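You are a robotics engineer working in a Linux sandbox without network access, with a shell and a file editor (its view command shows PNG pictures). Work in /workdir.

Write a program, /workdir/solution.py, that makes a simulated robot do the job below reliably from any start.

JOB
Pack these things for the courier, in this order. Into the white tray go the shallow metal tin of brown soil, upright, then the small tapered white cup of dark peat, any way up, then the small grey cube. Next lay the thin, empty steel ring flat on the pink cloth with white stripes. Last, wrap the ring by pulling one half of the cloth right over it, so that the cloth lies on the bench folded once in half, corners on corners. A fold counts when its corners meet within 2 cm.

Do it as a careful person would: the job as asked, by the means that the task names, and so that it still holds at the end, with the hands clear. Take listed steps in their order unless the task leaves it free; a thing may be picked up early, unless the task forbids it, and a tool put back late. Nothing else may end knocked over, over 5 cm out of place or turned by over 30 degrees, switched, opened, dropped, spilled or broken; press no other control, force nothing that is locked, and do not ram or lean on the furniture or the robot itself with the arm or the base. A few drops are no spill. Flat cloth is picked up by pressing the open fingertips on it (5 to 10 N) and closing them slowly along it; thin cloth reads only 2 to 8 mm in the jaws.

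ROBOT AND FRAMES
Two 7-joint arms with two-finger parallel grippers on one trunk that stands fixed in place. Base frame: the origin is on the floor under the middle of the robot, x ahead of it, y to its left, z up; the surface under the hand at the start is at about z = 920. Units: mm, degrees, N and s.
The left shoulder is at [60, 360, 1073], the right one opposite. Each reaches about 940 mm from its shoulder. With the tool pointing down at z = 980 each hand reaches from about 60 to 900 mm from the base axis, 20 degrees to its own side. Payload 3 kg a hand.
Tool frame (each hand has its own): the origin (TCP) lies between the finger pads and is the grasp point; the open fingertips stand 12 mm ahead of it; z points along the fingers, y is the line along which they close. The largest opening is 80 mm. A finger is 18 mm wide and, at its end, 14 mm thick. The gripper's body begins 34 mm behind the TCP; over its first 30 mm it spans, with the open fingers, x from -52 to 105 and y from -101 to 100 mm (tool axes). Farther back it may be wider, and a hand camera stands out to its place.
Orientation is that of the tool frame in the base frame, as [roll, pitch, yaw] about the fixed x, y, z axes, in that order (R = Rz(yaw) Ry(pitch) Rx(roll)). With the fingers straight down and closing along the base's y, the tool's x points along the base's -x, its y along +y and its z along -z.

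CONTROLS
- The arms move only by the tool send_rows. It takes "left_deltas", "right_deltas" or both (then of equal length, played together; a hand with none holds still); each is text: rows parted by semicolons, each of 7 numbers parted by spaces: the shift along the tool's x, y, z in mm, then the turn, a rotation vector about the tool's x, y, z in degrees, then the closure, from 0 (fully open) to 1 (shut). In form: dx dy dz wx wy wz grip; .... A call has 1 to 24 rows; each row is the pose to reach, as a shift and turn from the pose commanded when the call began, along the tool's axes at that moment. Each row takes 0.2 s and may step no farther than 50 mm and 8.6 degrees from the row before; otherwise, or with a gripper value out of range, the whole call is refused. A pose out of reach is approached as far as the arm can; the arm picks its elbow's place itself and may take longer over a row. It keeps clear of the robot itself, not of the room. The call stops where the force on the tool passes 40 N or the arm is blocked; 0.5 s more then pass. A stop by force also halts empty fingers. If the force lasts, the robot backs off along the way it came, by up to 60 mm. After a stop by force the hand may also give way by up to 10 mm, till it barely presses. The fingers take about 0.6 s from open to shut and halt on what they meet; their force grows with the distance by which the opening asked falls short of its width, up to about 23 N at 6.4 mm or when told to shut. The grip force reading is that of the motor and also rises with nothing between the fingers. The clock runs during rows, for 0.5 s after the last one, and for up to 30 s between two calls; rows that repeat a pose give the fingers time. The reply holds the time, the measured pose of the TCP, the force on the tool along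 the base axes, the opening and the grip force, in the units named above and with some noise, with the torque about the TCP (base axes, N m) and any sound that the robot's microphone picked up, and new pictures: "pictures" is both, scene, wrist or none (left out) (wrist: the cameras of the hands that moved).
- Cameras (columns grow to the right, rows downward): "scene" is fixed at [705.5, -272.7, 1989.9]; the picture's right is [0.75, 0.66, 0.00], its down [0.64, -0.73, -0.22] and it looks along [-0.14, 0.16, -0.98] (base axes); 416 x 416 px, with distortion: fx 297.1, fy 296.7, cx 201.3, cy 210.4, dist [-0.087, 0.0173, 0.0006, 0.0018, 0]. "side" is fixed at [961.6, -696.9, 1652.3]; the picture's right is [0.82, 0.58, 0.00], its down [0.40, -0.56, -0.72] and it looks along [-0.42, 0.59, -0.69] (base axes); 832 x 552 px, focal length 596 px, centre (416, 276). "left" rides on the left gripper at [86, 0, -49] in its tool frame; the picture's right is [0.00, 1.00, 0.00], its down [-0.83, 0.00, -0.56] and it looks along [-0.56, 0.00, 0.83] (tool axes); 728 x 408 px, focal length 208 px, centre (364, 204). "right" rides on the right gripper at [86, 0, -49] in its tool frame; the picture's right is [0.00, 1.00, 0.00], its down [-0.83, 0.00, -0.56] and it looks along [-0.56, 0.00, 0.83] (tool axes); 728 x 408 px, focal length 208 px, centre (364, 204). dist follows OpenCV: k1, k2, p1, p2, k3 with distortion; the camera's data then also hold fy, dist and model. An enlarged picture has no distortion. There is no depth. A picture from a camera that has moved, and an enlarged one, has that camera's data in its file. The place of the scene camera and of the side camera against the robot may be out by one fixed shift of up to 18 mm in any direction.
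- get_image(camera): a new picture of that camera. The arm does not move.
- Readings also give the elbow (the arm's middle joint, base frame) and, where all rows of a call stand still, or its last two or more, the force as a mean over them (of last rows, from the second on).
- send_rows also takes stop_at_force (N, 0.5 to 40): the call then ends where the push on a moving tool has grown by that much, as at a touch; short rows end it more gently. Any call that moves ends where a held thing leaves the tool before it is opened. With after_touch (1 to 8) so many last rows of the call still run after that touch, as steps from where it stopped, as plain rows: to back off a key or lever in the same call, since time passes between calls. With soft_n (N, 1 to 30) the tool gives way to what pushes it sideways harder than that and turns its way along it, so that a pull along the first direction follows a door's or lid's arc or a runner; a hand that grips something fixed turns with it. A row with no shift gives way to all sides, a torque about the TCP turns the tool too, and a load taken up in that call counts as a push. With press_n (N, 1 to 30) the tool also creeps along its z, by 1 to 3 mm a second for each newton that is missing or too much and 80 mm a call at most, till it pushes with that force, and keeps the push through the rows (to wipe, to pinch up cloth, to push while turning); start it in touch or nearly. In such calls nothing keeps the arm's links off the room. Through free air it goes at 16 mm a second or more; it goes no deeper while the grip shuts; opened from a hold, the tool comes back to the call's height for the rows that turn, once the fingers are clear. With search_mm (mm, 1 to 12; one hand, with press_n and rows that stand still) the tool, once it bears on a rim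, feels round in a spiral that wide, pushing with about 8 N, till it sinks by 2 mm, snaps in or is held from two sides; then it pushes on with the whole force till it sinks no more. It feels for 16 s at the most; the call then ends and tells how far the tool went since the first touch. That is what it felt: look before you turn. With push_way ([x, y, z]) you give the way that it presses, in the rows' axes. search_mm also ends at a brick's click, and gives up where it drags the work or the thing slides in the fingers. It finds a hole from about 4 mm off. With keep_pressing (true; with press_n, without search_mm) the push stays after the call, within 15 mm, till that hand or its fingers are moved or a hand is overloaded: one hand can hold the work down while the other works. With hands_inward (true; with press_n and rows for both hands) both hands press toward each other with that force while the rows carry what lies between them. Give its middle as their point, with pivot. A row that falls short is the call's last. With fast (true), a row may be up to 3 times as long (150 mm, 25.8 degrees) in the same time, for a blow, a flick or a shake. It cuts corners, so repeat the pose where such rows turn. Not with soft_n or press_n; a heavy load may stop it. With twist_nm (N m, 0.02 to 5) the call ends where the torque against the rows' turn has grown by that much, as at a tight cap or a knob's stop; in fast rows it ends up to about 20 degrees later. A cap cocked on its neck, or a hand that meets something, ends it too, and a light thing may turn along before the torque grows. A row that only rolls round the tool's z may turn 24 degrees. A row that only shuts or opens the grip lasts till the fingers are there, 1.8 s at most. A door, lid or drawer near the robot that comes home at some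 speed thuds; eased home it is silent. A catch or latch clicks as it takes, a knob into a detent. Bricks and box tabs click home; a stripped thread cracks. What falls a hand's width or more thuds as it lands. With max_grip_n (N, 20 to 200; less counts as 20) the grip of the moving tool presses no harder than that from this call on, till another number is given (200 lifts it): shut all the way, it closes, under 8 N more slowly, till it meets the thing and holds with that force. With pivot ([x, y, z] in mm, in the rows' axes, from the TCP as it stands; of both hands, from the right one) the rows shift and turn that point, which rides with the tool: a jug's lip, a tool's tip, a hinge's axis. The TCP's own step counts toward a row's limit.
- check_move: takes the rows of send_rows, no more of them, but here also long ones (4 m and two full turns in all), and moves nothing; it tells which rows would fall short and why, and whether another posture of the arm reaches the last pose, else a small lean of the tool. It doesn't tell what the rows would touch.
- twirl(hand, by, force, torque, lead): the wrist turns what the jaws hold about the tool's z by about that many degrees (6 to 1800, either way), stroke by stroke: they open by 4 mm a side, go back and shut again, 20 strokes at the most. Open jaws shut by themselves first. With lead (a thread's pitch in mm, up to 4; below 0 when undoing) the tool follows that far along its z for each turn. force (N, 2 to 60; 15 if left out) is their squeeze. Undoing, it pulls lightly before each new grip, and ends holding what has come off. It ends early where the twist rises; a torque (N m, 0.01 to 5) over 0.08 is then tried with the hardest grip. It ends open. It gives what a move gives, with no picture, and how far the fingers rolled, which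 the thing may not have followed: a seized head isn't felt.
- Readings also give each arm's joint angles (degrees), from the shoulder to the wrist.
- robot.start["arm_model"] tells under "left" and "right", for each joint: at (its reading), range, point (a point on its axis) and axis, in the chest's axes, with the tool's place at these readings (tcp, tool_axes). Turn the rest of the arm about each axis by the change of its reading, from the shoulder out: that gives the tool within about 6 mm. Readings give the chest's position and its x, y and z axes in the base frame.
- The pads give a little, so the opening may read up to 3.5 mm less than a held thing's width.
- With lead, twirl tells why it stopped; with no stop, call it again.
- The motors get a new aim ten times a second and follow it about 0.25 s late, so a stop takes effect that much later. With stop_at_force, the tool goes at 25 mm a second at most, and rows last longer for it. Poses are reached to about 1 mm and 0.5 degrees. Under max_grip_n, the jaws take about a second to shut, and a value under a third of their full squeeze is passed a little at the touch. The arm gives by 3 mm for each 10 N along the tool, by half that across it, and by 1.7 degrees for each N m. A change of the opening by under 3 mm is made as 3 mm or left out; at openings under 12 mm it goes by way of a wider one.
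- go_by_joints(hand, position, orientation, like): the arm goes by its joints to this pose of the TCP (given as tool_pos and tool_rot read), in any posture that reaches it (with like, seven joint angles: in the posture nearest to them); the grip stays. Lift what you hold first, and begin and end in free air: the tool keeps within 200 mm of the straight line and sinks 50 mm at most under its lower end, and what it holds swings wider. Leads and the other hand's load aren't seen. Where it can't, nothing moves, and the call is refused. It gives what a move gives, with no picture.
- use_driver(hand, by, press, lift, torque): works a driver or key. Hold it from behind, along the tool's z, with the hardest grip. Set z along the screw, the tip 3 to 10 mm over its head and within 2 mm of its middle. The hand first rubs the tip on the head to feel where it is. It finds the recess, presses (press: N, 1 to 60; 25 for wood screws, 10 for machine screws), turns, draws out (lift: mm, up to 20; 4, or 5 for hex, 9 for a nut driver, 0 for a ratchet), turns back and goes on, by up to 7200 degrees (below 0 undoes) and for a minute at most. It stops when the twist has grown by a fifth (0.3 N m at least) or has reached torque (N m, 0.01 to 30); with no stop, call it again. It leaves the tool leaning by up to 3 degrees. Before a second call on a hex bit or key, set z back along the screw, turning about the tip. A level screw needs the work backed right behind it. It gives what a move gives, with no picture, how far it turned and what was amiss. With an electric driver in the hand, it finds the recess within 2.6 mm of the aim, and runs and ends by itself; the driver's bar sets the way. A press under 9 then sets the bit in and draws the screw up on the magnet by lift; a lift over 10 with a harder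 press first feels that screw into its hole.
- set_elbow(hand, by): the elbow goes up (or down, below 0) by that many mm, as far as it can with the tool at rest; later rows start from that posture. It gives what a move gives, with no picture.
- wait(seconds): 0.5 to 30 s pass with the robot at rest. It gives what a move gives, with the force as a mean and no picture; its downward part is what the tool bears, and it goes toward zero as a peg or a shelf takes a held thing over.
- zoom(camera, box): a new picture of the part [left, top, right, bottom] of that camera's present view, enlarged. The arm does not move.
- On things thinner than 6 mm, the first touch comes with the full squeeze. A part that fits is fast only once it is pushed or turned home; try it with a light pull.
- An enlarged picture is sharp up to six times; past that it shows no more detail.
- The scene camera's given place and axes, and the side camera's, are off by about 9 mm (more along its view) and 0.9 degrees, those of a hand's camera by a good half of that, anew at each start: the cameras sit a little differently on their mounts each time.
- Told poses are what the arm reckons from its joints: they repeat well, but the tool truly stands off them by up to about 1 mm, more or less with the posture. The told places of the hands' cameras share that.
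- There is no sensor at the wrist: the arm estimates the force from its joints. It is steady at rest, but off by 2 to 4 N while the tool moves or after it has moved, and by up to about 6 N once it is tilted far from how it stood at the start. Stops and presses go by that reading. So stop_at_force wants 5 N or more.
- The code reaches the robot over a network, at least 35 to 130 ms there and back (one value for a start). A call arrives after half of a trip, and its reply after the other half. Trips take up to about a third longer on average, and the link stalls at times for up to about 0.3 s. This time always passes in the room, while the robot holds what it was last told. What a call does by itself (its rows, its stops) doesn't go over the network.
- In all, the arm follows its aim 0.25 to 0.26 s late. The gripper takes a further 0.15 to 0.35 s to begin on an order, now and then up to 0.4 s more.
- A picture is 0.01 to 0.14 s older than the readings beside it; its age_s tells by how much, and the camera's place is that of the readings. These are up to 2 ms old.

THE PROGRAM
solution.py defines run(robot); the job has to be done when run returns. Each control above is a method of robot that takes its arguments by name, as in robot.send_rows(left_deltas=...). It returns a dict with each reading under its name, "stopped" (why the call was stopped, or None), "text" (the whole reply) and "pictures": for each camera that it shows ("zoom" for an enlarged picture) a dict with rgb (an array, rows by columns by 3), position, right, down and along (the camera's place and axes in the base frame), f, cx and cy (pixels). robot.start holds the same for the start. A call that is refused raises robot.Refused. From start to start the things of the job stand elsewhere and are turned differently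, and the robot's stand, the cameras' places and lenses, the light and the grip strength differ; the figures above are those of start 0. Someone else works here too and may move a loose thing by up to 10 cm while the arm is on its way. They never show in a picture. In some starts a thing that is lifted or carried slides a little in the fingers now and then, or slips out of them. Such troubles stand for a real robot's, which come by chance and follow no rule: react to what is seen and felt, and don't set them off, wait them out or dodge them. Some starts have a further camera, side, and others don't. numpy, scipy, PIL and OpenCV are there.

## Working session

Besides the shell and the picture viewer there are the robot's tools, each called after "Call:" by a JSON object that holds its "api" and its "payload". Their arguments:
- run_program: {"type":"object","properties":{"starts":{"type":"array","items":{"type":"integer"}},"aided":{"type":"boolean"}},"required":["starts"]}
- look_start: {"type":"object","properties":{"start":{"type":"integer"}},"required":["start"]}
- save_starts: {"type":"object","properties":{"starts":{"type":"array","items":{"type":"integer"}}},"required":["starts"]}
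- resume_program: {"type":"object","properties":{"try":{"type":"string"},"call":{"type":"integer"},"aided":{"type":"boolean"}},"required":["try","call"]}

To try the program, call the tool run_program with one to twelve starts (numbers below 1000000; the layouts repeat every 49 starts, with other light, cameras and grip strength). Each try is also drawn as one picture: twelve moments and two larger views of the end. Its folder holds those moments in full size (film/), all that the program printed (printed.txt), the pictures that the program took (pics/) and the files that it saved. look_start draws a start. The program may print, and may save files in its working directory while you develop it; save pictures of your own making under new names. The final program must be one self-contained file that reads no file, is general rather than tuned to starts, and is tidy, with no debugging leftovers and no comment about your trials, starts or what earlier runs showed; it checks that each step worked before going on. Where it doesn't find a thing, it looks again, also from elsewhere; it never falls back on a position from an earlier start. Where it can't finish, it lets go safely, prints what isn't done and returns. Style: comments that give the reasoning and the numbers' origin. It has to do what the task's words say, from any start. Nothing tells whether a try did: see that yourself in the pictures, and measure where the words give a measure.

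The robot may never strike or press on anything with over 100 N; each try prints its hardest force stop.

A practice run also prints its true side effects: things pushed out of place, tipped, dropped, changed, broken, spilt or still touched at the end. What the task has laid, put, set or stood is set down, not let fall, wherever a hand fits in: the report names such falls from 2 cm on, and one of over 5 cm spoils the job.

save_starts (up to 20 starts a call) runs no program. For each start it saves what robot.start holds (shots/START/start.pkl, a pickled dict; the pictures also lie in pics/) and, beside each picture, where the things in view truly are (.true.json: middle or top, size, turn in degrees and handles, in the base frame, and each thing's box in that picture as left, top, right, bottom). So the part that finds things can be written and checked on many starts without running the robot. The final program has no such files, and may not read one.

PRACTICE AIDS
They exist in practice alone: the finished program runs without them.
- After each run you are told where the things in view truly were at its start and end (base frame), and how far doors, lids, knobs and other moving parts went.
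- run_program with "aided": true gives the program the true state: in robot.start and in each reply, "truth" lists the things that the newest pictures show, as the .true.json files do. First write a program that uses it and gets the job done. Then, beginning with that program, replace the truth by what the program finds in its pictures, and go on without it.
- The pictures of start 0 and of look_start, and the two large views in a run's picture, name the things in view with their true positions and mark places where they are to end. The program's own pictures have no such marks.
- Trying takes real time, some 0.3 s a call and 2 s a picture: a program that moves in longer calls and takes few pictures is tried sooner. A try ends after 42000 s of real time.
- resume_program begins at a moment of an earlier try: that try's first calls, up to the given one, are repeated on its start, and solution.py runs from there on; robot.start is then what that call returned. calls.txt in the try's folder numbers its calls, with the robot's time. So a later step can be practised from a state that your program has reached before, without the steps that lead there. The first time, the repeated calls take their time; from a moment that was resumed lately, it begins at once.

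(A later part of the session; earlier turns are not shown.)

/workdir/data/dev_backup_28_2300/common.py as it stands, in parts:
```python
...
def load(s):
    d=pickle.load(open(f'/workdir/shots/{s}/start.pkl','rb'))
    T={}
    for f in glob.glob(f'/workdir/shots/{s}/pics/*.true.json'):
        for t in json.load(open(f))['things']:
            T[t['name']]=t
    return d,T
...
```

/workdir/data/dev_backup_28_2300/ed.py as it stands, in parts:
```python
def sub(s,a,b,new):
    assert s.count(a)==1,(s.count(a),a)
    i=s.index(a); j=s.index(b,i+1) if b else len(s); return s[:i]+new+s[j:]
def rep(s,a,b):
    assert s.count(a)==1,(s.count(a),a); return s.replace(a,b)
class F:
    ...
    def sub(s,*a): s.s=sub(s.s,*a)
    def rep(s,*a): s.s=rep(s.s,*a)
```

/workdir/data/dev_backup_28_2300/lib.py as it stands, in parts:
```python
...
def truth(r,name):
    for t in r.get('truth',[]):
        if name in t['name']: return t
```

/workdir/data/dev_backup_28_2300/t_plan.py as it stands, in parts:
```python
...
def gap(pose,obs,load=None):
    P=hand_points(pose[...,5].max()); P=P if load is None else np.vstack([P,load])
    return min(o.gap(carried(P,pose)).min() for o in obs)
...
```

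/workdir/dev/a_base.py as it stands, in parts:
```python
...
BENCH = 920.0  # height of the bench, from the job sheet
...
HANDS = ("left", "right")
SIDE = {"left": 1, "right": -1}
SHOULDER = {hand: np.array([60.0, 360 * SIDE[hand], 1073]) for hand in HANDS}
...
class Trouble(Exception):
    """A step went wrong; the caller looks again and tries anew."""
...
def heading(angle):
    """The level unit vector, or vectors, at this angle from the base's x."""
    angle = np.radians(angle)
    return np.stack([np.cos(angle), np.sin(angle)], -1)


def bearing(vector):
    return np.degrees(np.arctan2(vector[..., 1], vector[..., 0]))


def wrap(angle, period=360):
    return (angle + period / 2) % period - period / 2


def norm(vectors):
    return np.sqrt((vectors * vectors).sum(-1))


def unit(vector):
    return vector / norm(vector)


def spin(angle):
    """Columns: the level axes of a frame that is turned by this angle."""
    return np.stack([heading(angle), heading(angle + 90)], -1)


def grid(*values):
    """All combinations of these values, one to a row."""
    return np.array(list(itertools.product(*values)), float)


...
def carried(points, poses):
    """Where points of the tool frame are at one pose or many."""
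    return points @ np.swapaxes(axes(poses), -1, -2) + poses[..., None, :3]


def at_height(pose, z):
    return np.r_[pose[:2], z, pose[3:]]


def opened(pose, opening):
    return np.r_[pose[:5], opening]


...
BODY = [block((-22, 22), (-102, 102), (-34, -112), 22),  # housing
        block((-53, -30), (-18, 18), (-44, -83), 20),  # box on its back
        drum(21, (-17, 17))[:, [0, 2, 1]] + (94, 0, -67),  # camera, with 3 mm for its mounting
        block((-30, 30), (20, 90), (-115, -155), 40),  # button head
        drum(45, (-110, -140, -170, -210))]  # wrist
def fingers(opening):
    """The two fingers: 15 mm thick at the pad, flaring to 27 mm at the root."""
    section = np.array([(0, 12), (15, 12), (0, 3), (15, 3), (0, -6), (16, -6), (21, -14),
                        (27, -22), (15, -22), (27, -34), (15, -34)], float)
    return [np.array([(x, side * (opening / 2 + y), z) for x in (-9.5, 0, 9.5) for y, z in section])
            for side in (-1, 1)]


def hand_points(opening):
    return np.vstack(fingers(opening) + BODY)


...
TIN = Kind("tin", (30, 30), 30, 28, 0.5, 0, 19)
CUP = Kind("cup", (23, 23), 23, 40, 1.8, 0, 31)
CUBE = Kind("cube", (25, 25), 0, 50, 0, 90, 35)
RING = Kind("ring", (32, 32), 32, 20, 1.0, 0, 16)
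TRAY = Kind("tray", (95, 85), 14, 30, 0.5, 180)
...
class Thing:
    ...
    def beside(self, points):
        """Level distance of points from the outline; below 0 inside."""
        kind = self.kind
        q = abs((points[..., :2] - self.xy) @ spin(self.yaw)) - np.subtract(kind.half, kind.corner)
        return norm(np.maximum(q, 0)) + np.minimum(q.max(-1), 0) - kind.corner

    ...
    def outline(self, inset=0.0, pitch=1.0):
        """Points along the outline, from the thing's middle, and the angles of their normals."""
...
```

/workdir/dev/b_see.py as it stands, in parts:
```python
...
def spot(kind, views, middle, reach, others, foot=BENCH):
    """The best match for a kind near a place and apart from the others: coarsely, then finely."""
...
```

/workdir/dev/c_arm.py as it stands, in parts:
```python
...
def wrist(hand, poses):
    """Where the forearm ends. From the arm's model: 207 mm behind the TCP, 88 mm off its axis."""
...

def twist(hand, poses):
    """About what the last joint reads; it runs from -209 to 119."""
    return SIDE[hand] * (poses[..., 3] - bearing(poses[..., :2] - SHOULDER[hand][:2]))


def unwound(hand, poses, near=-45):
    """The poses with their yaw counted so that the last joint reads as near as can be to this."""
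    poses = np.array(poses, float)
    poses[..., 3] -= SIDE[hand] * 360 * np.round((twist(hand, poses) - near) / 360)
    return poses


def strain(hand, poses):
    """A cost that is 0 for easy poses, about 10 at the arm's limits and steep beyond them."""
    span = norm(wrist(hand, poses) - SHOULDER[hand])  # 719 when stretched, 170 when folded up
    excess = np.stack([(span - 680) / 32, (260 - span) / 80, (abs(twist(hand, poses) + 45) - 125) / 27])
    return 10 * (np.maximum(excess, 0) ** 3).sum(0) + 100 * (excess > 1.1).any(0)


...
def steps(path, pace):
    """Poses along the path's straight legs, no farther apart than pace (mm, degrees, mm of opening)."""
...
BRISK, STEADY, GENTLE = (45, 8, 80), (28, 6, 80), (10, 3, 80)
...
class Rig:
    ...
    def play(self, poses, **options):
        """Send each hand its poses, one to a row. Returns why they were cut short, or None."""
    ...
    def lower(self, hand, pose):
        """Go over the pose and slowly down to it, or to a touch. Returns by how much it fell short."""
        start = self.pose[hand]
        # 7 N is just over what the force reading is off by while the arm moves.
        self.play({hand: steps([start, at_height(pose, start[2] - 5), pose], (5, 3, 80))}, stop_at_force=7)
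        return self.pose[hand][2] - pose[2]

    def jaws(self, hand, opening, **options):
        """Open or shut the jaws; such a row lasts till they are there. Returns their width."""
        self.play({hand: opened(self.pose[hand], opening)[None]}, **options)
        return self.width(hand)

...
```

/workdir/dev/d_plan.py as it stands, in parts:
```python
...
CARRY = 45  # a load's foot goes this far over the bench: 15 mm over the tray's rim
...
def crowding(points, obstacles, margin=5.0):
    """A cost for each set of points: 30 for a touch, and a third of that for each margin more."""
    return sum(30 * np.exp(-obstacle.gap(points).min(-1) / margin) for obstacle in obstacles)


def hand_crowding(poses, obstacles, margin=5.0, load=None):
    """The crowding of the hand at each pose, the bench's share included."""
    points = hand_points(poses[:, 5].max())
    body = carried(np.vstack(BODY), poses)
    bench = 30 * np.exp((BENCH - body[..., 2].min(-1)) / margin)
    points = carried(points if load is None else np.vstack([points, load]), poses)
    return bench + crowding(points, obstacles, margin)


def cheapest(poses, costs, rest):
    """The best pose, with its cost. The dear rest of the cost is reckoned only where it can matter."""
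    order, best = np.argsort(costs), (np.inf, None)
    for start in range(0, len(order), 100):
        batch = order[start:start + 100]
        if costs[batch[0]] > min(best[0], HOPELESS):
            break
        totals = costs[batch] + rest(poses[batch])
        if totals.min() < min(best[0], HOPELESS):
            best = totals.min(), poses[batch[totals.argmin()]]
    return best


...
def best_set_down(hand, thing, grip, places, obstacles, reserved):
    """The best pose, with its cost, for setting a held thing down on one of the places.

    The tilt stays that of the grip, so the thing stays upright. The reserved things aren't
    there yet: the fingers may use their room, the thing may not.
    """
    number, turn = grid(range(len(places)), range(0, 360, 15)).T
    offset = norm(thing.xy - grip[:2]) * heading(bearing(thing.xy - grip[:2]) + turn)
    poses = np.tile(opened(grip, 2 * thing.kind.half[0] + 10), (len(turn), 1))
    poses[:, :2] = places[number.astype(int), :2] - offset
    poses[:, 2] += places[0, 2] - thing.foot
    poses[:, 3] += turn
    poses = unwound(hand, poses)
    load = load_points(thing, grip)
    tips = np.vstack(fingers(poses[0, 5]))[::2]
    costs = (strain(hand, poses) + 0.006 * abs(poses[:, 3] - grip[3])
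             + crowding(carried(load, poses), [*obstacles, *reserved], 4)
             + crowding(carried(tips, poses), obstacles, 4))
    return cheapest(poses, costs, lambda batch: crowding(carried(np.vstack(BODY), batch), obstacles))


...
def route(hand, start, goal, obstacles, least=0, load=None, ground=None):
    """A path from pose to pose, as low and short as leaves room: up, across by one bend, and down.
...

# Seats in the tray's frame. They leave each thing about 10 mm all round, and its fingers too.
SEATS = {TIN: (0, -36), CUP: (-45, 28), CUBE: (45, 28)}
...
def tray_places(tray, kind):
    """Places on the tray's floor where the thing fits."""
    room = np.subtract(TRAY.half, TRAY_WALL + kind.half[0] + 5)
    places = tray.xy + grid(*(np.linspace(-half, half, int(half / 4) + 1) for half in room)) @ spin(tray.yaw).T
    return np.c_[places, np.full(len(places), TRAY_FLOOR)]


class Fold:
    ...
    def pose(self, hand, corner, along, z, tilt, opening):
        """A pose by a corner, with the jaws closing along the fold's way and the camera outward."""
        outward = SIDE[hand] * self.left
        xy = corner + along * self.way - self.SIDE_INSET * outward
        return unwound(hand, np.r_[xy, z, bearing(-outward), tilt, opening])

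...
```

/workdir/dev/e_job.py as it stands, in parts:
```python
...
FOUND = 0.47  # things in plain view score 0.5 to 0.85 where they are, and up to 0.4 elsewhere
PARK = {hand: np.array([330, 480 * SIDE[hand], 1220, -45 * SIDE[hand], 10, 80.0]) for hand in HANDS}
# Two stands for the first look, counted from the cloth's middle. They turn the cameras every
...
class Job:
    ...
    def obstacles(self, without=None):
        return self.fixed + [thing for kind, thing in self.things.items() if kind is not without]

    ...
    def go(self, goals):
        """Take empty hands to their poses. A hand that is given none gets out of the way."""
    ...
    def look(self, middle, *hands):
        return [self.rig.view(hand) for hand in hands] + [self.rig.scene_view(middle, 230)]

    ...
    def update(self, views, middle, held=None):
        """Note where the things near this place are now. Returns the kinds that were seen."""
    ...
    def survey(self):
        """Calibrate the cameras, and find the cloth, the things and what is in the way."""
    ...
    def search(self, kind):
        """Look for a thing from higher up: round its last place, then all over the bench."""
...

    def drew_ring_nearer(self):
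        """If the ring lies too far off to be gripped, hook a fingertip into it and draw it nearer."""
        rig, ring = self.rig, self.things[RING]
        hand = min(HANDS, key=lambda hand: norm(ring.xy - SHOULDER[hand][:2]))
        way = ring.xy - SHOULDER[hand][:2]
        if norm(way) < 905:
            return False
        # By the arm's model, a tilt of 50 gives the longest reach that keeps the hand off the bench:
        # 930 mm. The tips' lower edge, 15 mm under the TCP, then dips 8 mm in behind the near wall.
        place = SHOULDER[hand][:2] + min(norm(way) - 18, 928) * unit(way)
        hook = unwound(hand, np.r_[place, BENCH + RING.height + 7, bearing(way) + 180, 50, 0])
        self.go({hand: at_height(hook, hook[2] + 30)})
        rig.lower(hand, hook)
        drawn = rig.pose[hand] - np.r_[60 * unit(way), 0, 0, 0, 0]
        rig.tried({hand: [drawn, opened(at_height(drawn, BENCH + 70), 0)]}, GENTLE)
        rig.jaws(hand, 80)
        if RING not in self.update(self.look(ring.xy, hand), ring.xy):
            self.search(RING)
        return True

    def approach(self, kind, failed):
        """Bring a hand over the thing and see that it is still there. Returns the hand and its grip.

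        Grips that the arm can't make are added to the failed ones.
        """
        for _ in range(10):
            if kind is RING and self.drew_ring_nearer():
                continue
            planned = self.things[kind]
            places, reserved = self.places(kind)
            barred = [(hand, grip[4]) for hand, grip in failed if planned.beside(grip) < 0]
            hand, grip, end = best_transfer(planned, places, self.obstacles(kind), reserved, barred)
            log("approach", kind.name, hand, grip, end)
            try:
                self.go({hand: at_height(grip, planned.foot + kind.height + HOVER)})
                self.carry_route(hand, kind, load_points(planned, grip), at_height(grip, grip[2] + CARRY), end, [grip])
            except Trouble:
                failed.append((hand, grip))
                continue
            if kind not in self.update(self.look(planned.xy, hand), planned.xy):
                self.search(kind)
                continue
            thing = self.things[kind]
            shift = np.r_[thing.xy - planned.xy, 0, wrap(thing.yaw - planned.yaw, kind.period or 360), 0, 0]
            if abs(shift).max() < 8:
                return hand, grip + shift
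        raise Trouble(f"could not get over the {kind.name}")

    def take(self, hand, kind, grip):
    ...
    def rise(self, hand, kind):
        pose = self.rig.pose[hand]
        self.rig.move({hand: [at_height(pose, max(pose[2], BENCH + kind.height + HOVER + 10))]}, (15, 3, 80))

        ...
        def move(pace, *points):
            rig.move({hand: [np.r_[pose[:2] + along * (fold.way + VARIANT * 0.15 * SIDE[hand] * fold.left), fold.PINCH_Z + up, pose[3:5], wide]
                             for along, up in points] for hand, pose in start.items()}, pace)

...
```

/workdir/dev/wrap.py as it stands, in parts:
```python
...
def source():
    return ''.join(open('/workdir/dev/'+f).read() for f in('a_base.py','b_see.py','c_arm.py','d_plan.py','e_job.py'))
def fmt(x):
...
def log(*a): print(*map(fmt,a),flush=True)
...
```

Call:
{"api": "resume_program", "payload": {"try": "020_start72", "call": 66, "aided": true}}

```text
start 72: the program ran to its end; ended at 165 s after 45 calls; force stops 1, the hardest at 40 N; side effects: booking tray was pushed out of place; picture: runs/021_start72/film.png
truly, at the start (base frame, mm): wet soil tin middle [418.0, 194.0, 934.0], turned -175.0 degrees; sample tray middle [612.0, 180.0, 935.0], turned -90.0 degrees; peat crucible middle [413.0, 81.0, 940.0], turned -48.0 degrees; test mortar cube middle [385.0, 302.0, 945.0], turned -71.0 degrees; specimen ring middle [875.0, -11.0, 930.0], turned -142.0 degrees; dish cloth middle [561.0, -121.0, 921.0], its own corners [[405.0, 37.0, 921.0], [403.0, -265.0, 921.0], [707.0, -274.0, 921.0], [709.0, 29.0, 921.0]], 100% lying open; island right side top [650.0, -50.0, 920.0], turned -90.0 degrees; rubber bung middle [772.0, 240.0, 934.0], turned -90.0 degrees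; rubber stamp middle [980.0, -120.0, 959.0], turned 0.0 degrees
truly, at the end (base frame, mm): wet soil tin middle [545.0, 220.0, 938.0], turned -145.0 degrees; sample tray middle [580.0, 231.0, 935.0], turned -90.0 degrees; peat crucible middle [612.0, 205.0, 944.0], turned -18.0 degrees; test mortar cube middle [592.0, 278.0, 949.0], turned -176.0 degrees; specimen ring middle [525.0, -116.0, 931.0], turned -158.0 degrees; dish cloth middle [491.0, -119.0, 925.0], its own corners [[420.0, 39.0, 921.0], [415.0, -264.0, 921.0], [413.0, -262.0, 929.0], [421.0, 30.0, 925.0]], 51% lying open; island right side top [650.0, -50.0, 920.0], turned -90.0 degrees; rubber bung middle [772.0, 240.0, 934.0], turned -90.0 degrees
truly, parts that move: core cabinet left drawer slides from 0 (shut) to 360 (open) mm: 0 at the start, 0 to 0 on the way, 0 at the end; core cabinet right drawer slides from 0 (shut) to 360 (open) mm: 0 at the start, 0 to 0 on the way, 0 at the end
ok Done: finding the things.
 Done: the tin into the tray.
 Done: the cup into the tray.
 Done: the cube into the tray.
 Done: the ring onto the cloth.
 Done: the fold over the ring.
```

```bash
cd /workdir/runs; sed -n '/=== LIVE/,$p' 021_start72/log.txt | head -48 | cut -c1-230
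```

```text
=== LIVE
    #67 check every row is in reach
    #68 t111.8 rows 24 l [917.4  11.6 974.5] F[-1.  1. -1.] w0.0 g34 r [ 328.2 -477.9 1220.1] F[-2.  1. -2.] w80.1 g0 
    #69 t113.8 rows 7 l [917.8  10.9 948. ] F[-1.  0.  1.] w0.0 g33 
    #70 t116.1 rows 14 l [861.3  29.4 952.6] F[ 0.  0. -1.] w0.0 g33 stopped in row 9 (left hand): the arm was blocked (hand on something o the left forearm leant on something, up to 18 N stops so far: 1
      TRUTH wet soil tin [545. 220. 938.] yaw -145.0 tilt 0
      TRUTH sample tray [580. 231. 935.] yaw -90.0 tilt 0
      TRUTH peat crucible [612. 205. 944.] yaw -18.0 tilt 0
      TRUTH test mortar cube [592. 278. 949.] yaw -176.0 tilt 0
      TRUTH specimen ring [883.  20. 930.] yaw -146.0 tilt 0
    #71 t117.2 rows 1 l [861.7  31.7 954.5] F[-1.  2.  3.] w38.5 g0 stopped in row 1 (left hand): the force on the tool passed its limit a the left forearm leant on something, up to 22 N stops so far: 2, the hardest at 40 N
      TRUTH specimen ring [881.  34. 930.] yaw -161.0 tilt 0
  update ring [880.7  30.6] 0.00 0.59 [-52.7  26.9]
approach ring left [ 880.7   30.6  939.3 -170.    40.    80. ] [ 514.5 -117.1  940.3 -170.    40.    74. ]
    #74 check every row is in reach
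    #75 t119.9 rows 8 l [880.4  29.8 983.9] F[-0.  1. -1.] w80.1 g0  stops so far: 2, the hardest at 40 N
    #76 check every row is in reach
  update tray [731.4 273. ] 91.15 0.01 [120.1  92.9]
  update ring [881.4  30.3] 0.00 0.84 [ 0.7 -0.3]
    #79 t123.8 rows 10 l [881.2  29.6 939.3] F[0. 1. 0.] w80.1 g0  stops so far: 2, the hardest at 40 N
    #80 t125.2 rows 1 l [881.5  30.6 938.5] F[0. 1. 0.] w62.4 g11  stops so far: 2, the hardest at 40 N
      TRUTH specimen ring [882.  31. 930.] yaw -158.0 tilt 0
width 62.40
    #81 t127.0 rows 6 l [881.1  29.9 984.5] F[ 0.  2. -1.] w62.4 g17  stops so far: 2, the hardest at 40 N
      TRUTH specimen ring [882.  30. 976.] yaw -158.0 tilt 0
put [ 514.5 -117.1  940.3 -170.    40.    74. ]
    #82 check every row is in reach
    #83 t131.1 rows 17 l [ 514.1 -115.   986.1] F[ 0.  1. -1.] w62.4 g18  stops so far: 2, the hardest at 40 N
      TRUTH specimen ring [ 515. -115.  978.] yaw -158.0 tilt 1
  cloth shift [ 556.5 -117.9] 0.95 [-1. -1.] [4 0]
    #86 t134.1 rows 11 l [ 514.4 -117.2  939.3] F[1. 1. 1.] w62.4 g18  stops so far: 2, the hardest at 40 N
      TRUTH specimen ring [ 515. -117.  931.] yaw -158.0 tilt 0
short 0.00
    #87 t135.4 rows 1 l [ 514.3 -117.2  939.5] F[ 1.  1. -1.] w74.4 g0  stops so far: 2, the hardest at 40 N
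    #88 t137.0 rows 5 l [ 514.5 -117.   994.4] F[ 1.  1. -1.] w74.4 g0  stops so far: 2, the hardest at 40 N
  update ring [ 514.2 -117.9] 0.00 0.65 [-0.3 -0.8]
Done: the ring onto the cloth.
    #91 check every row is in reach
    #92 t140.9 rows 14 l [ 693.3   -1.6 1010.1] F[-1. -0.  0.] w28.1 g0 r [ 689.3 -242.1 1009.7] F[-2.  2. -2.] w28.1 g0  stops so far: 2, the hardest at 40 N
  update ring [ 514.2 -116.6] 0.00 0.47 [0.  1.3]
  cloth shift [ 556.5 -117.9] 0.94 [0. 0.] [4 0]
insets {'left': np.float64(17.07557950428297), 'right': np.float64(16.10342977534202)}
fold {'left': (array([692.1,  -0.8, 934. , -91.1,   0. ,  28. ]), array([443.5,   3.9, 947. , -91.1,   0. ,  28. ])), 'right': (array([ 690. , -241.8,  934. ,   88.9,    0. ,   28. ]), array([ 436.4, -237. ,  947. ,   88.9,    0. 
    #96 t142.8 rows 4 l [691.7  -0.7 937.4] F[-0.  1. -0.] w28.1 g0 r [ 689.2 -241.8  938.3] F[-3.  0. -0.] w28.1 g0  stops so far: 2, the hardest at 40 N
    #97 t144.4 rows 5 l [692.   -1.4 934.2] F[-3.  2.  8.] w28.1 g0 r [ 689.4 -241.7  933.5] F[-3. -1.  8.] w28.1 g0  stops so far: 2, the hardest at 40 N
    #98 t150.0 rows 9 l [692.1  -1.6 934.2] F[-0. -0.  7.] w1.8 g44 r [ 690.2 -241.1  933.3] F[-2.  0.  7.] w1.8 g44  stops so far: 2, the hardest at 40 N
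      TRUTH specimen ring [ 525. -116.  931.] yaw -158.0 tilt 0
      TRUTH dish cloth [ 419.   39.  921.  416. -265.  921.  703. -270.  921.  703.   27.  921.]
```

View /workdir/runs/021_start72/film.png

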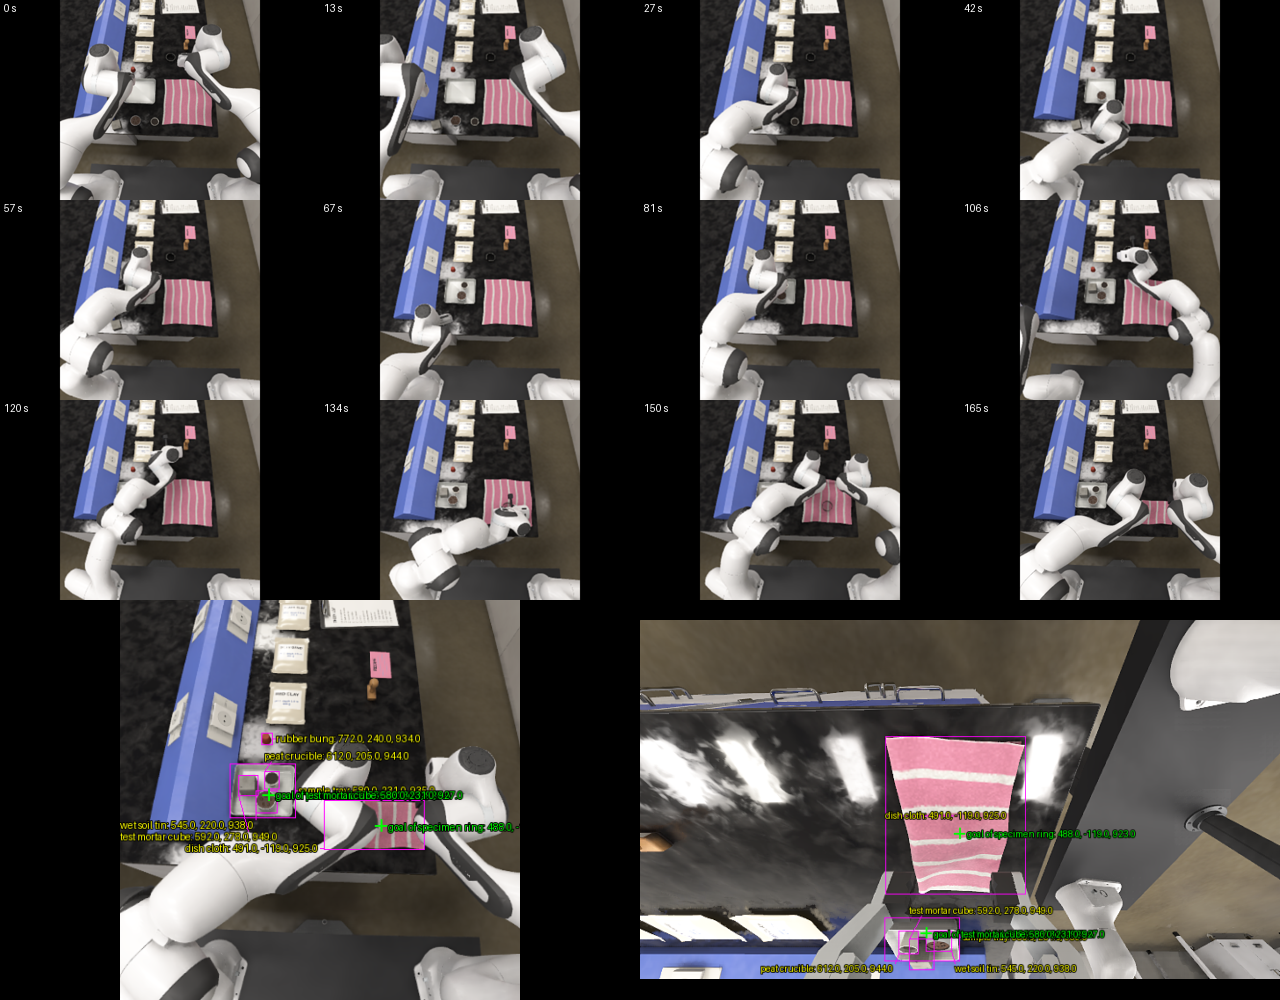

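```bash
cd /workdir/dev; cat > /tmp/e3.py <<'EOF'
import sys,re; sys.path.insert(0,'/workdir/dev')
from ed import F
with F('c_arm.py') as f:
    f.rep('''def twist(hand, poses):''','''def forearm(hand, poses):
    """Points under the forearm, which is 110 mm thick and bows sideways. At worst it lies level."""
    joint = wrist(hand, poses)
    frame = spin(bearing(SHOULDER[hand] - joint))
    level = joint[:, None, :2] + grid(range(0, 161, 40), range(-80, 81, 40)) @ np.swapaxes(frame, -1, -2)
    return np.dstack([level, np.broadcast_to(joint[:, 2:] - 60, level.shape[:2])])


def twist(hand, poses):''')
with F('d_plan.py') as f:
    f.sub('''def hand_crowding(''','''def cheapest(''','''def arm_crowding(hand, poses, obstacles, margin=5.0, load=None):
    """The crowding of the hand and the forearm at each pose, the bench's share included."""
    points = hand_points(poses[:, 5].max())
    body = carried(np.vstack(BODY), poses)
    bench = 30 * np.exp((BENCH - body[..., 2].min(-1)) / margin)
    points = carried(points if load is None else np.vstack([points, load]), poses)
    standing = [obstacle for obstacle in obstacles if not isinstance(obstacle, Column)]
    return bench + crowding(points, obstacles, margin) + crowding(forearm(hand, poses), standing, margin)


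''')
    f.s=re.sub(r'hand_crowding\(',r'arm_crowding(hand, ',f.s)
    f.rep('''    tips = np.vstack(fingers(poses[0, 5]))[::2]
    costs = (strain(hand, poses) + 0.006 * abs(poses[:, 3] - grip[3])
             + crowding(carried(load, poses), [*obstacles, *reserved], 4)
             + crowding(carried(tips, poses), obstacles, 4))
    return cheapest(poses, costs, lambda batch: crowding(carried(np.vstack(BODY), batch), obstacles))
''','''    tips = np.vstack(fingers(poses[0, 5]))[::2]
    costs = (strain(hand, poses) + 0.006 * abs(poses[:, 3] - grip[3])
             + crowding(carried(load, poses), [*obstacles, *reserved], 4)
             + 0.5 * crowding(carried(tips, poses), obstacles, 4))
    return cheapest(poses, costs, lambda batch: arm_crowding(hand, batch, obstacles, 4))
''')
    f.rep('''# Seats in the tray's frame.''','''def best_hook(ring, obstacles):
    """The hand and the two poses for hooking a fingertip into a far ring and drawing it nearer."""
    options = []
    for hand in HANDS:
        way = ring.xy - SHOULDER[hand][:2]
        # By the arm's model, a tilt of 50 gives the longest reach that keeps the hand off the bench:
        # 930 mm. The tips' lower edge, 15 mm under the TCP, then dips 8 mm in behind the near wall.
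        reach = min(norm(way) - 18, 928)
        poses = unwound(hand, [np.r_[SHOULDER[hand][:2] + (reach - drawn) * unit(way), BENCH + RING.height + 7,
                                     bearing(way) + 180, 50, 0] for drawn in (0, 30, 60)])
        # The forearm lies low then, and must not pass over the tray's load.
        cost = arm_crowding(hand, poses, obstacles).max() + 2 * (norm(way) - 18 - reach)
        options.append((cost, hand, poses[0], poses[-1]))
    cost, *best = min(options, key=lambda option: option[0])
    if cost > 40:
        raise Trouble("the ring lies out of reach")
    return best


# Seats in the tray's frame.''')
with F('e_job.py') as f:
    f.sub('''    def drew_ring_nearer(self):''','''    def approach(self''','''    def draw_ring_nearer(self):
        rig, ring = self.rig, self.things[RING]
        hand, hook, drawn = best_hook(ring, self.obstacles(RING))
        self.go({hand: at_height(hook, hook[2] + 30)})
        rig.lower(hand, hook)
        rig.play({hand: steps([rig.pose[hand], at_height(drawn, rig.pose[hand][2])], GENTLE)}, stop_at_force=10)
        self.rise(hand, RING)
        if RING not in self.update(self.look(ring.xy, hand), ring.xy):
            self.search(RING)

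''')
    f.rep('''            if kind is RING and self.drew_ring_nearer():
                continue
            planned = self.things[kind]
''','''            planned = self.things[kind]
            if kind is RING and min(norm(planned.xy - SHOULDER[hand][:2]) for hand in HANDS) > GRIP_REACH:
                self.draw_ring_nearer()
                continue
''')
    f.rep('''PARK = {''','''GRIP_REACH = 905  # from the shoulder, at a tilt of 40
PARK = {''')
EOF
python /tmp/e3.py; python wrap.py; grep -n "arm_crowding" d_plan.py | cut -c1-150; python t_plan.py 0 1 2 4 5 9 11 16 20 21 23 24 27 28 33 34 36 37 39 | cut -c1-220
```

```text
frozen
14:def arm_crowding(hand, poses, obstacles, margin=5.0, load=None):
60:        return arm_crowding(hand, batch, obstacles) + crowding(carried(np.vstack(BODY), batch), [thing], 2.5)
94:    return cheapest(poses, costs, lambda batch: arm_crowding(hand, batch, obstacles, 4))
132:    tight, strained = arm_crowding(hand, ends, obstacles, 7, load).max(), strain(hand, ends).max()
138:        crowd = arm_crowding(hand, poses, obstacles, 7, load)
155:        cost = arm_crowding(hand, poses, obstacles).max() + 2 * (norm(way) - 18 - reach)
226:                [strain(hand, part) + arm_crowding(hand, part, obstacles) for part in (poses, strokes)], 0)
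 0 |l t-30 o6 s540 g11/12 |l t0 o0 s410 g99/15 |l t-15 o5 s522 g19/12 FOLD [123.   1. 205.   1.] way -136 [0. 0. 0. 0.] |r t0 o0 s521 g99/99
 1 |l t0 o0 s283 g18/14 |l t0 o0 s346 g32/15 |l t20 o0 s313 g26/11 FOLD [0. 1.] way -1 [0. 0. 0. 0.] |l t20 o0 s683 g97/88
 2 |l t0 o0 s246 g22/14 |l t0 o0 s365 g27/15 |l t0 o0 s284 g70/11 FOLD [ 0. -0.] way 179 [0. 0. 0. 0.] |r t20 o0 s687 g99/99
 4 |l t-30 o6 s558 g11/12 |r t20 o0 s661 g24/15 |l t20 o0 s602 g35/9 FOLD [307.   1. 615.   1.] way -136 [0. 0. 0. 0.] |r t0 o0 s489 g99/99
 5 |l t10 o0 s335 g19/13 |l t0 o0 s355 g87/15 |l t10 o0 s304 g31/12 FOLD [ 0. -0.] way 179 [0. 0. 0. 0.] |l t0 o0 s661 g32/99
 9 |l t0 o0 s268 g28/13 |l t0 o0 s340 g75/15 |l t20 o0 s371 g17/10 FOLD [ 0. -0.] way 179 [0. 0. 0. 0.] |r t30 o0 s684 g99/99
11 |l t-30 o0 s566 g12/12 |l t20 o0 s585 g53/17 |l t30 o0 s481 g18/9 FOLD [123.   1. 205.   0.] way -136 [0. 0. 0. 0.] |r t10 o0 s683 g48/99
16 |l t0 o0 s579 g17/13 |l t0 o0 s491 g50/15 |l t-20 o15 s524 g9/8 FOLD [ 0. 83.  4.  2.] way 134 [0. 0. 0. 0.] |r t0 o0 s548 g37/99
20 |l t10 o0 s415 g23/13 |l t0 o0 s354 g30/17 |l t0 o0 s289 g59/10 FOLD [0. 0.] way 179 [0. 0. 0. 0.] |r t30 o0 s680 g99/99
21 |r t30 o0 s544 g8/12 |l t0 o0 s363 g36/15 |l t0 o15 s224 g8/12 FOLD [4. 1.] way 179 [0. 0. 0. 0.] |r t20 o0 s679 g99/83
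23 |l t0 o0 s315 g19/14 |l t0 o0 s372 g47/15 |l t0 o0 s258 g32/11 FOLD [ 0. -0.] way 179 [0. 0. 0. 0.] |r t40 o0 s689 g98/99
24 |l t0 o0 s345 g40/14 |l t0 o0 s482 g35/15 |l t20 o0 s419 g26/12 FOLD [22.  5.] way 179 [-5.  0.  0.  0.] |r t10 o0 s687 g99/99
27 |l t0 o0 s386 g33/14 |r t0 o0 s384 g64/15 |l t-10 o15 s199 g8/12 FOLD [4. 1.] way 179 [0. 0. 0. 0.] |r t0 o0 s673 g26/84
28 |l t0 o0 s364 g39/14 |l t0 o0 s349 g99/16 |l t-10 o15 s225 g12/12 FOLD [1. 1.] way -1 [0. 0. 0. 0.] |r t10 o0 s684 g99/69
33 |l t10 o0 s344 g31/14 |l t0 o0 s344 g28/16 |l t0 o0 s277 g55/12 FOLD [ 0. -0.] way 179 [0. 0. 0. 0.] |l t20 o0 s677 g34/99
34 |l t10 o0 s242 g37/14 |l t0 o0 s294 g55/15 |l t-20 o15 s177 g7/12 FOLD [0. 1.] way -1 [0. 0. 0. 0.] |l t0 o0 s669 g36/78
36 |l t0 o0 s236 g19/13 |l t0 o0 s316 g25/15 |l t0 o0 s387 g40/12 FOLD [0. 0.] way 179 [0. 0. 0. 0.] |r t30 o0 s692 g99/99
37 |l t0 o0 s328 g15/14 |l t0 o0 s333 g40/15 |l t20 o0 s357 g16/12 FOLD [ 0. -0.] way 179 [0. 0. 0. 0.] |r t30 o0 s681 g99/99
39 |l t0 o0 s398 g22/14 |r t-10 o0 s295 g99/15 |l t0 o0 s382 g16/12 FOLD [19.  5.] way 179 [-5.  0.  0.  0.] |r t20 o0 s685 g43/99
```

```bash
cd /workdir/dev; python - <<'EOF' | cut -c1-100
import sys
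src=open('t_plan.py').read().replace("NAMES={","forearm=lambda h,p:np.tile([[0,0,3000.]],(len(p),1,1))\nNAMES={")
sys.argv=['x','0','4','11','21','16']
exec(src)
EOF
grep -h "^approach tin" ../runs/020_start{4,11,21}/log.txt
cat > x_drop.py <<'EOF'
"""Drop things on the tray's rim (as a slip would), then take the pictures that a search takes."""
import os, numpy as np
def entry(robot,G):
    globals().update({k:v for k,v in G.items() if not k.startswith('__')})
    s=int(os.getcwd().split('start')[-1]); rng=np.random.default_rng(s)
    job=Job(robot); rig=job.rig; job.survey()
    for n,kind in enumerate((TIN,CUP,CUBE)):
        hand,grip=job.approach(kind,[]); job.take(hand,kind,grip)
        tray=job.things[TRAY]; P,N=tray.outline(); P=P+tray.xy
        ok=np.all([t.beside(P)>80 for k,t in job.things.items() if k not in(TRAY,kind)],0)&(job.fixed[2].gap(np.c_[P,np.full(len(P),925)])>70)
        i=np.where(ok,norm(P-grip[:2]),1e9).argmin(); off=[-8,3,10,16,-2,7][(s//49+n)%6]
        spot_=P[i]+off*heading(N[i]); pose=opened(np.r_[spot_+grip[:2]-job.things[kind].xy,grip[2]+CARRY,grip[3:]],0)
        rig.move({hand:route(hand,rig.pose[hand],pose,job.obstacles(kind),0,rig.load[hand],job.ground)},STEADY)
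        rig.jaws(hand,80); rig.load[hand]=None; robot.wait(seconds=1.0)
        job.rise(hand,kind)
        for k in range(2):
            way=spot_-SHOULDER[hand][:2]; stand=SHOULDER[hand][:2]+way*np.clip(norm(way),330,600)/norm(way)
            job.go({hand:np.r_[stand,1150,bearing(way)-SIDE[hand]*45*k,25,80]}); views=job.look(spot_,hand)
            t=spot(kind,views,spot_,125,[]); log('DROP',kind.name,'off',off,'call',len(robot.calls)-1,'seen',t.xy,t.score)
        name={TIN:'wet soil tin',CUP:'peat crucible',CUBE:'test mortar cube'}[kind]
        T=[t for t in robot.calls[-1][2]['truth'] if t['name']==name]; log('DROP truth',T,'beside',tray.beside(robot.truth[name][:2]))
        job.things[kind]=Thing(kind,robot.truth[name][:2].astype(float))
        if kind is TIN: job.places=lambda k:(tray_places(job.things[TRAY],k),[]); job.update=lambda *a:list(job.things)
EOF
cat > ../solution.py <<'EOF'
import sys; sys.path.insert(0,'/workdir/dev')
import wrap, x_drop
def run(robot):
    wrap.go(robot, x_drop.entry)
EOF
```

```text
 0 |l t-30 o6 s540 g11/12 |l t0 o0 s410 g99/15 |l t-15 o5 s522 g19/12 FOLD [123.   1. 205.   1.] way
 4 |l t-30 o6 s558 g11/12 |r t20 o0 s661 g24/15 |l t20 o0 s602 g35/9 FOLD [307.   1. 615.   1.] way 
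11 |l t-30 o0 s566 g12/12 |l t20 o0 s585 g53/17 |l t30 o0 s481 g18/9 FOLD [123.   1. 205.   0.] way 
21 |r t30 o0 s544 g8/12 |l t0 o0 s363 g36/15 |l t0 o15 s224 g8/12 FOLD [4. 1.] way 179 [0. 0. 0. 0.]
16 |l t0 o0 s579 g17/13 |l t0 o0 s491 g50/15 |l t-20 o15 s524 g9/8 FOLD [ 0. 83.  4.  2.] way 134 [0
approach tin left [770.  293.7 939.1 -40.  -30.   76. ] [752.   43.8 943.1 -40.  -30.   70. ]
approach tin left [753.5 369.1 939.  -60.  -20.   76. ] [780.4  43.2 943.   45.  -20.   70. ]
approach tin left [716.4 328.1 939.  -60.  -20.   76. ] [780.6  42.8 943.   45.  -20.   70. ]
approach tin left [373.5 259.6 939.   30.  -15.   76. ] [ 574.6   45.5  943.  -195.   -15.    70. ]
```

Call:
{"api": "run_program", "payload": {"starts": [2,52,103,156,211,269], "aided": true}}

```text
start 2: the program ran to its end; ended at 79 s after 69 calls; force stops 0; side effects: test mortar tipped; picture: runs/022_start2/film.png
truly, at the start (base frame, mm): wet soil tin middle [383.0, 345.0, 934.0], turned -64.0 degrees; sample tray middle [600.0, 225.0, 935.0], turned 91.0 degrees; peat crucible middle [445.0, 141.0, 940.0], turned -140.0 degrees; test mortar cube middle [394.0, 232.0, 945.0], turned 12.0 degrees; specimen ring middle [849.0, -76.0, 930.0], turned -35.0 degrees; dish cloth middle [561.0, -71.0, 921.0], its own corners [[405.0, 87.0, 921.0], [403.0, -215.0, 921.0], [707.0, -224.0, 921.0], [709.0, 79.0, 921.0]], 100% lying open; island right side top [650.0, 0.0, 920.0], turned -90.0 degrees; rubber bung middle [777.0, 290.0, 934.0], turned -90.0 degrees; rubber stamp middle [980.0, -70.0, 959.0], turned 0.0 degrees
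truly, at the end (base frame, mm): wet soil tin middle [520.0, 305.0, 964.0], turned -63.0 degrees; sample tray middle [600.0, 225.0, 935.0], turned 91.0 degrees; peat crucible middle [494.0, 143.0, 940.0], turned -116.0 degrees; test mortar cube middle [608.0, 79.0, 946.0], turned 3.0 degrees; specimen ring middle [849.0, -76.0, 930.0], turned -35.0 degrees; dish cloth middle [561.0, -72.0, 921.0], its own corners [[407.0, 88.0, 921.0], [403.0, -215.0, 921.0], [707.0, -224.0, 921.0], [707.0, 79.0, 921.0]], 100% lying open; island right side top [650.0, 0.0, 920.0], turned -90.0 degrees; rubber bung middle [777.0, 290.0, 934.0], turned -90.0 degrees; red clay sample bag middle [920.0, 230.0, 929.0]
ok

start 52: the program ran to its end; ended at 77 s after 69 calls; force stops 0; side effects: oven tin tipped; test mortar tipped; picture: runs/022_start52/film.png
truly, at the start (base frame, mm): wet soil tin middle [355.0, 73.0, 934.0], turned 78.0 degrees; sample tray middle [579.0, 181.0, 935.0], turned -177.0 degrees; peat crucible middle [333.0, 209.0, 940.0], turned 0.0 degrees; test mortar cube middle [488.0, 39.0, 945.0], turned -164.0 degrees; specimen ring middle [711.0, -220.0, 930.0], turned -102.0 degrees; dish cloth middle [511.0, -171.0, 921.0], its own corners [[355.0, -12.0, 921.0], [353.0, -315.0, 921.0], [657.0, -323.0, 921.0], [659.0, -21.0, 921.0]], 100% lying open; island right side top [600.0, -100.0, 920.0], turned -90.0 degrees; rubber bung middle [740.0, 190.0, 934.0], turned -90.0 degrees
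truly, at the end (base frame, mm): wet soil tin middle [179.0, 138.0, 75.0], turned 28.0 degrees; sample tray middle [579.0, 181.0, 935.0], turned -177.0 degrees; peat crucible middle [362.0, 173.0, 938.0], turned 140.0 degrees; test mortar cube middle [544.0, -10.0, 946.0], turned -161.0 degrees; specimen ring middle [711.0, -220.0, 930.0], turned -102.0 degrees; dish cloth middle [511.0, -171.0, 921.0], its own corners [[356.0, -12.0, 921.0], [353.0, -315.0, 921.0], [657.0, -323.0, 921.0], [659.0, -21.0, 921.0]], 100% lying open; island right side top [600.0, -100.0, 920.0], turned -90.0 degrees; rubber bung middle [740.0, 190.0, 934.0], turned -90.0 degrees; red clay sample bag middle [870.0, 130.0, 929.0]
truly, parts that move: core cabinet left drawer slides from 0 (shut) to 360 (open) mm: 0 at the start, 0 to 0 on the way, 0 at the end
ok

start 103: the program ran to its end; ended at 87 s after 69 calls; force stops 0; side effects: oven tin tipped; test mortar tipped; oven tin on the floor; picture: runs/022_start103/film.png
truly, at the start (base frame, mm): wet soil tin middle [435.0, 191.0, 934.0], turned 81.0 degrees; sample tray middle [605.0, 225.0, 935.0], turned -177.0 degrees; peat crucible middle [359.0, 47.0, 940.0], turned 7.0 degrees; test mortar cube middle [424.0, 267.0, 945.0], turned -11.0 degrees; specimen ring middle [767.0, 125.0, 930.0], turned -51.0 degrees; dish cloth middle [561.0, -121.0, 921.0], its own corners [[405.0, 37.0, 921.0], [403.0, -265.0, 921.0], [707.0, -274.0, 921.0], [709.0, 29.0, 921.0]], 100% lying open; island right side top [650.0, -50.0, 920.0], turned -90.0 degrees; rubber bung middle [783.0, 240.0, 934.0], turned -90.0 degrees; red clay sample bag middle [920.0, 180.0, 929.0]
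truly, at the end (base frame, mm): wet soil tin middle [-2710.0, 2631.0, 30.0], turned -17.0 degrees; sample tray middle [605.0, 225.0, 935.0], turned -177.0 degrees; peat crucible middle [474.0, 190.0, 938.0], turned -165.0 degrees; test mortar cube middle [569.0, 215.0, 949.0], turned 19.0 degrees; specimen ring middle [767.0, 125.0, 930.0], turned -51.0 degrees; dish cloth middle [561.0, -121.0, 921.0], its own corners [[405.0, 37.0, 921.0], [403.0, -265.0, 921.0], [707.0, -274.0, 921.0], [709.0, 29.0, 921.0]], 100% lying open; island right side top [650.0, -50.0, 920.0], turned -90.0 degrees; rubber bung middle [783.0, 240.0, 934.0], turned -90.0 degrees; red clay sample bag middle [920.0, 180.0, 929.0]
truly, parts that move: core cabinet left drawer slides from 0 (shut) to 360 (open) mm: 0 at the start, 0 to 0 on the way, 0 at the end
ok

start 156: the program ran to its end; ended at 83 s after 69 calls; force stops 0; side effects: oven tin tipped; test mortar tipped; picture: runs/022_start156/film.png
truly, at the start (base frame, mm): wet soil tin middle [386.0, 245.0, 934.0], turned 62.0 degrees; sample tray middle [632.0, 190.0, 935.0], turned 171.0 degrees; peat crucible middle [381.0, 94.0, 940.0], turned -166.0 degrees; test mortar cube middle [486.0, 290.0, 945.0], turned -90.0 degrees; specimen ring middle [873.0, -73.0, 930.0], turned 34.0 degrees; dish cloth middle [561.0, -121.0, 921.0], its own corners [[405.0, 37.0, 921.0], [403.0, -265.0, 921.0], [707.0, -274.0, 921.0], [709.0, 29.0, 921.0]], 100% lying open; island right side top [650.0, -50.0, 920.0], turned -90.0 degrees; rubber bung middle [789.0, 240.0, 934.0], turned -90.0 degrees; rubber stamp middle [980.0, -120.0, 959.0], turned 0.0 degrees
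truly, at the end (base frame, mm): 
ok

start 211: the program ran to its end; ended at 84 s after 69 calls; force stops 0; side effects: test mortar tipped; picture: runs/022_start211/film.png
truly, at the start (base frame, mm): wet soil tin middle [387.0, 73.0, 934.0], turned 179.0 degrees; sample tray middle [526.0, 215.0, 935.0], turned -167.0 degrees; peat crucible middle [267.0, 135.0, 940.0], turned 37.0 degrees; test mortar cube middle [277.0, 252.0, 945.0], turned -63.0 degrees; specimen ring middle [724.0, -166.0, 930.0], turned -118.0 degrees; dish cloth middle [461.0, -121.0, 921.0], its own corners [[305.0, 37.0, 921.0], [303.0, -265.0, 921.0], [607.0, -274.0, 921.0], [609.0, 29.0, 921.0]], 100% lying open; island right side top [550.0, -50.0, 920.0], turned -90.0 degrees; rubber bung middle [676.0, 240.0, 934.0], turned -90.0 degrees
truly, at the end (base frame, mm): wet soil tin middle [454.0, 129.0, 964.0], turned 177.0 degrees; sample tray middle [526.0, 215.0, 935.0], turned -167.0 degrees; peat crucible middle [365.0, 206.0, 938.0], turned -36.0 degrees; test mortar cube middle [522.0, 215.0, 949.0], turned -128.0 degrees; specimen ring middle [724.0, -166.0, 930.0], turned -118.0 degrees; dish cloth middle [461.0, -121.0, 921.0], its own corners [[305.0, 37.0, 921.0], [303.0, -265.0, 921.0], [607.0, -274.0, 921.0], [609.0, 29.0, 921.0]], 100% lying open; island right side top [550.0, -50.0, 920.0], turned -90.0 degrees; rubber bung middle [676.0, 240.0, 934.0], turned -90.0 degrees; red clay sample bag middle [820.0, 180.0, 929.0]
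ok

start 269: the program ran to its end; ended at 82 s after 69 calls; force stops 0; side effects: oven tin tipped; test mortar tipped; picture: runs/022_start269/film.png
truly, at the start (base frame, mm): wet soil tin middle [432.0, 154.0, 934.0], turned 10.0 degrees; sample tray middle [682.0, 141.0, 935.0], turned -168.0 degrees; peat crucible middle [516.0, 31.0, 940.0], turned -90.0 degrees; test mortar cube middle [519.0, 240.0, 945.0], turned -90.0 degrees; specimen ring middle [850.0, -196.0, 930.0], turned 24.0 degrees; dish cloth middle [611.0, -171.0, 921.0], its own corners [[455.0, -13.0, 921.0], [453.0, -315.0, 921.0], [757.0, -324.0, 921.0], [759.0, -21.0, 921.0]], 100% lying open; island right side top [700.0, -100.0, 920.0], turned -90.0 degrees; rubber bung middle [821.0, 190.0, 934.0], turned -90.0 degrees
truly, at the end (base frame, mm): wet soil tin middle [555.0, 133.0, 950.0], turned -79.0 degrees; sample tray middle [681.0, 141.0, 935.0], turned -168.0 degrees; peat crucible middle [641.0, 128.0, 942.0], turned -158.0 degrees; test mortar cube middle [794.0, 206.0, 959.0], turned -99.0 degrees; specimen ring middle [850.0, -196.0, 930.0], turned 24.0 degrees; dish cloth middle [611.0, -171.0, 921.0], its own corners [[455.0, -13.0, 921.0], [453.0, -315.0, 921.0], [757.0, -324.0, 921.0], [759.0, -21.0, 921.0]], 100% lying open; island right side top [700.0, -100.0, 920.0], turned -90.0 degrees; rubber bung middle [827.0, 185.0, 934.0], turned -85.0 degrees; red clay sample bag middle [970.0, 130.0, 929.0]
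ok
```

```bash
cd /workdir/runs; for s in 2 52 103 156 211 269; do cp 022_start$s/calls.pkl ../data/runs/022_$s.pkl; echo == $s; grep "^DROP" 022_start$s/log.txt | sed "s/'name': //; s/'size.*'yaw'/yaw/; s/, 'foot.*\]}//" | awk '{printf "%s ", $0; if (NR%3==0) print ""}' | sed 's/DROP//g; s/truth//' | cut -c1-230; done
```

```text
== 2
 tin off -8 call 25 seen [527.8 309.6] 0.41  tin off -8 call 29 seen [525.3 305.1] 0.39   [{'wet soil tin', 'centre': [520.0, 305.0, 964.0], yaw: -63.0, 'tilt': 0] beside -6.98 
 cup off 3 call 45 seen [494.7 143. ] 0.68  cup off 3 call 49 seen [493.6 142.7] 0.68   [{'peat crucible', 'centre': [494.0, 143.0, 940.0], yaw: -116.0, 'tilt': 0] beside 20.75 
 cube off 10 call 65 seen [609.5  80.3] 0.50  cube off 10 call 69 seen [609.2  79.6] 0.46   [{'test mortar cube', 'centre': [608.0, 79.0, 946.0], yaw: 3.0, 'tilt': 88] beside 50.95 
== 52
 tin off 3 call 25 seen [533.   35.8] 0.00  tin off 3 call 29 seen [480.7 148.7] 0.00   [{'wet soil tin', 'centre': [179.0, 138.0, 75.0], yaw: 28.0, 'tilt': 90] beside 304.84 
 cup off 10 call 45 seen [382.9 250.7] 0.24  cup off 10 call 49 seen [385.8 252.1] 0.28   [{'peat crucible', 'centre': [362.0, 173.0, 938.0], yaw: 140.0, 'tilt': 79] beside 120.49 
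 cube off 16 call 65 seen [543.3  -8.3] 0.61  cube off 16 call 69 seen [543.3  -8.5] 0.56   [{'test mortar cube', 'centre': [544.0, -10.0, 946.0], yaw: -161.0, 'tilt': 88] beside 104.47 
== 103
 tin off 10 call 25 seen [377.7  79.9] 0.00  tin off 10 call 29 seen [382.9 102.5] 0.00   [{'wet soil tin', 'centre': [-2863.0, 2677.0, 30.0], yaw: -17.0, 'tilt': 90] beside 4124.19 
 cup off 16 call 45 seen [434.2 208.4] 0.28  cup off 16 call 49 seen [548.7  70.3] 0.22   [{'peat crucible', 'centre': [474.0, 190.0, 938.0], yaw: -165.0, 'tilt': 79] beside 36.30 
 cube off -2 call 65 seen [568.4 214.8] 0.67  cube off -2 call 69 seen [568.4 215.1] 0.63   [{'test mortar cube', 'centre': [569.0, 215.0, 949.0], yaw: 19.0, 'tilt': 90] beside -59.96 
== 156
 tin off 16 call 25 seen [388.9  93. ] 0.01  tin off 16 call 29 seen [389.1  89. ] 0.01   [] beside 14.87 
 cup off -2 call 45 seen [559.1  60.6] 0.22  cup off -2 call 49 seen [556.1  64.1] 0.25   [] beside 147.75 
 cube off 7 call 65 seen [579.6  28.9] 0.56  cube off 7 call 69 seen [579.4  28.4] 0.51   [] beside 64.63 
== 211
 tin off -2 call 25 seen [459.7 126.8] 0.49  tin off -2 call 29 seen [455.4 123.9] 0.47   [{'wet soil tin', 'centre': [454.0, 129.0, 964.0], yaw: 177.0, 'tilt': 0] beside -6.37 
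 cup off 7 call 45 seen [447.3 119.2] 0.31  cup off 7 call 49 seen [401.1 230.9] 0.28   [{'peat crucible', 'centre': [365.0, 206.0, 938.0], yaw: -36.0, 'tilt': 79] beside 62.46 
 cube off -8 call 65 seen [521.2 214.5] 0.68  cube off -8 call 69 seen [521.3 214.3] 0.65   [{'test mortar cube', 'centre': [522.0, 215.0, 949.0], yaw: -128.0, 'tilt': 90] beside -82.96 
== 269
 tin off 7 call 25 seen [521.9  25.5] 0.01  tin off 7 call 29 seen [525.2  28.9] 0.01   [{'wet soil tin', 'centre': [555.0, 133.0, 950.0], yaw: -79.0, 'tilt': 90] beside 31.75 
 cup off -8 call 45 seen [498.2   0.7] 0.26  cup off -8 call 49 seen [662.7  -9.6] 0.27   [{'peat crucible', 'centre': [642.0, 128.0, 942.0], yaw: -158.0, 'tilt': 79] beside -50.40 
 cube off 3 call 65 seen [781.3 211.4] 0.44  cube off 3 call 69 seen [893.   83.2] 0.29   [{'test mortar cube', 'centre': [794.0, 206.0, 959.0], yaw: -99.0, 'tilt': 52] beside 27.15 
```

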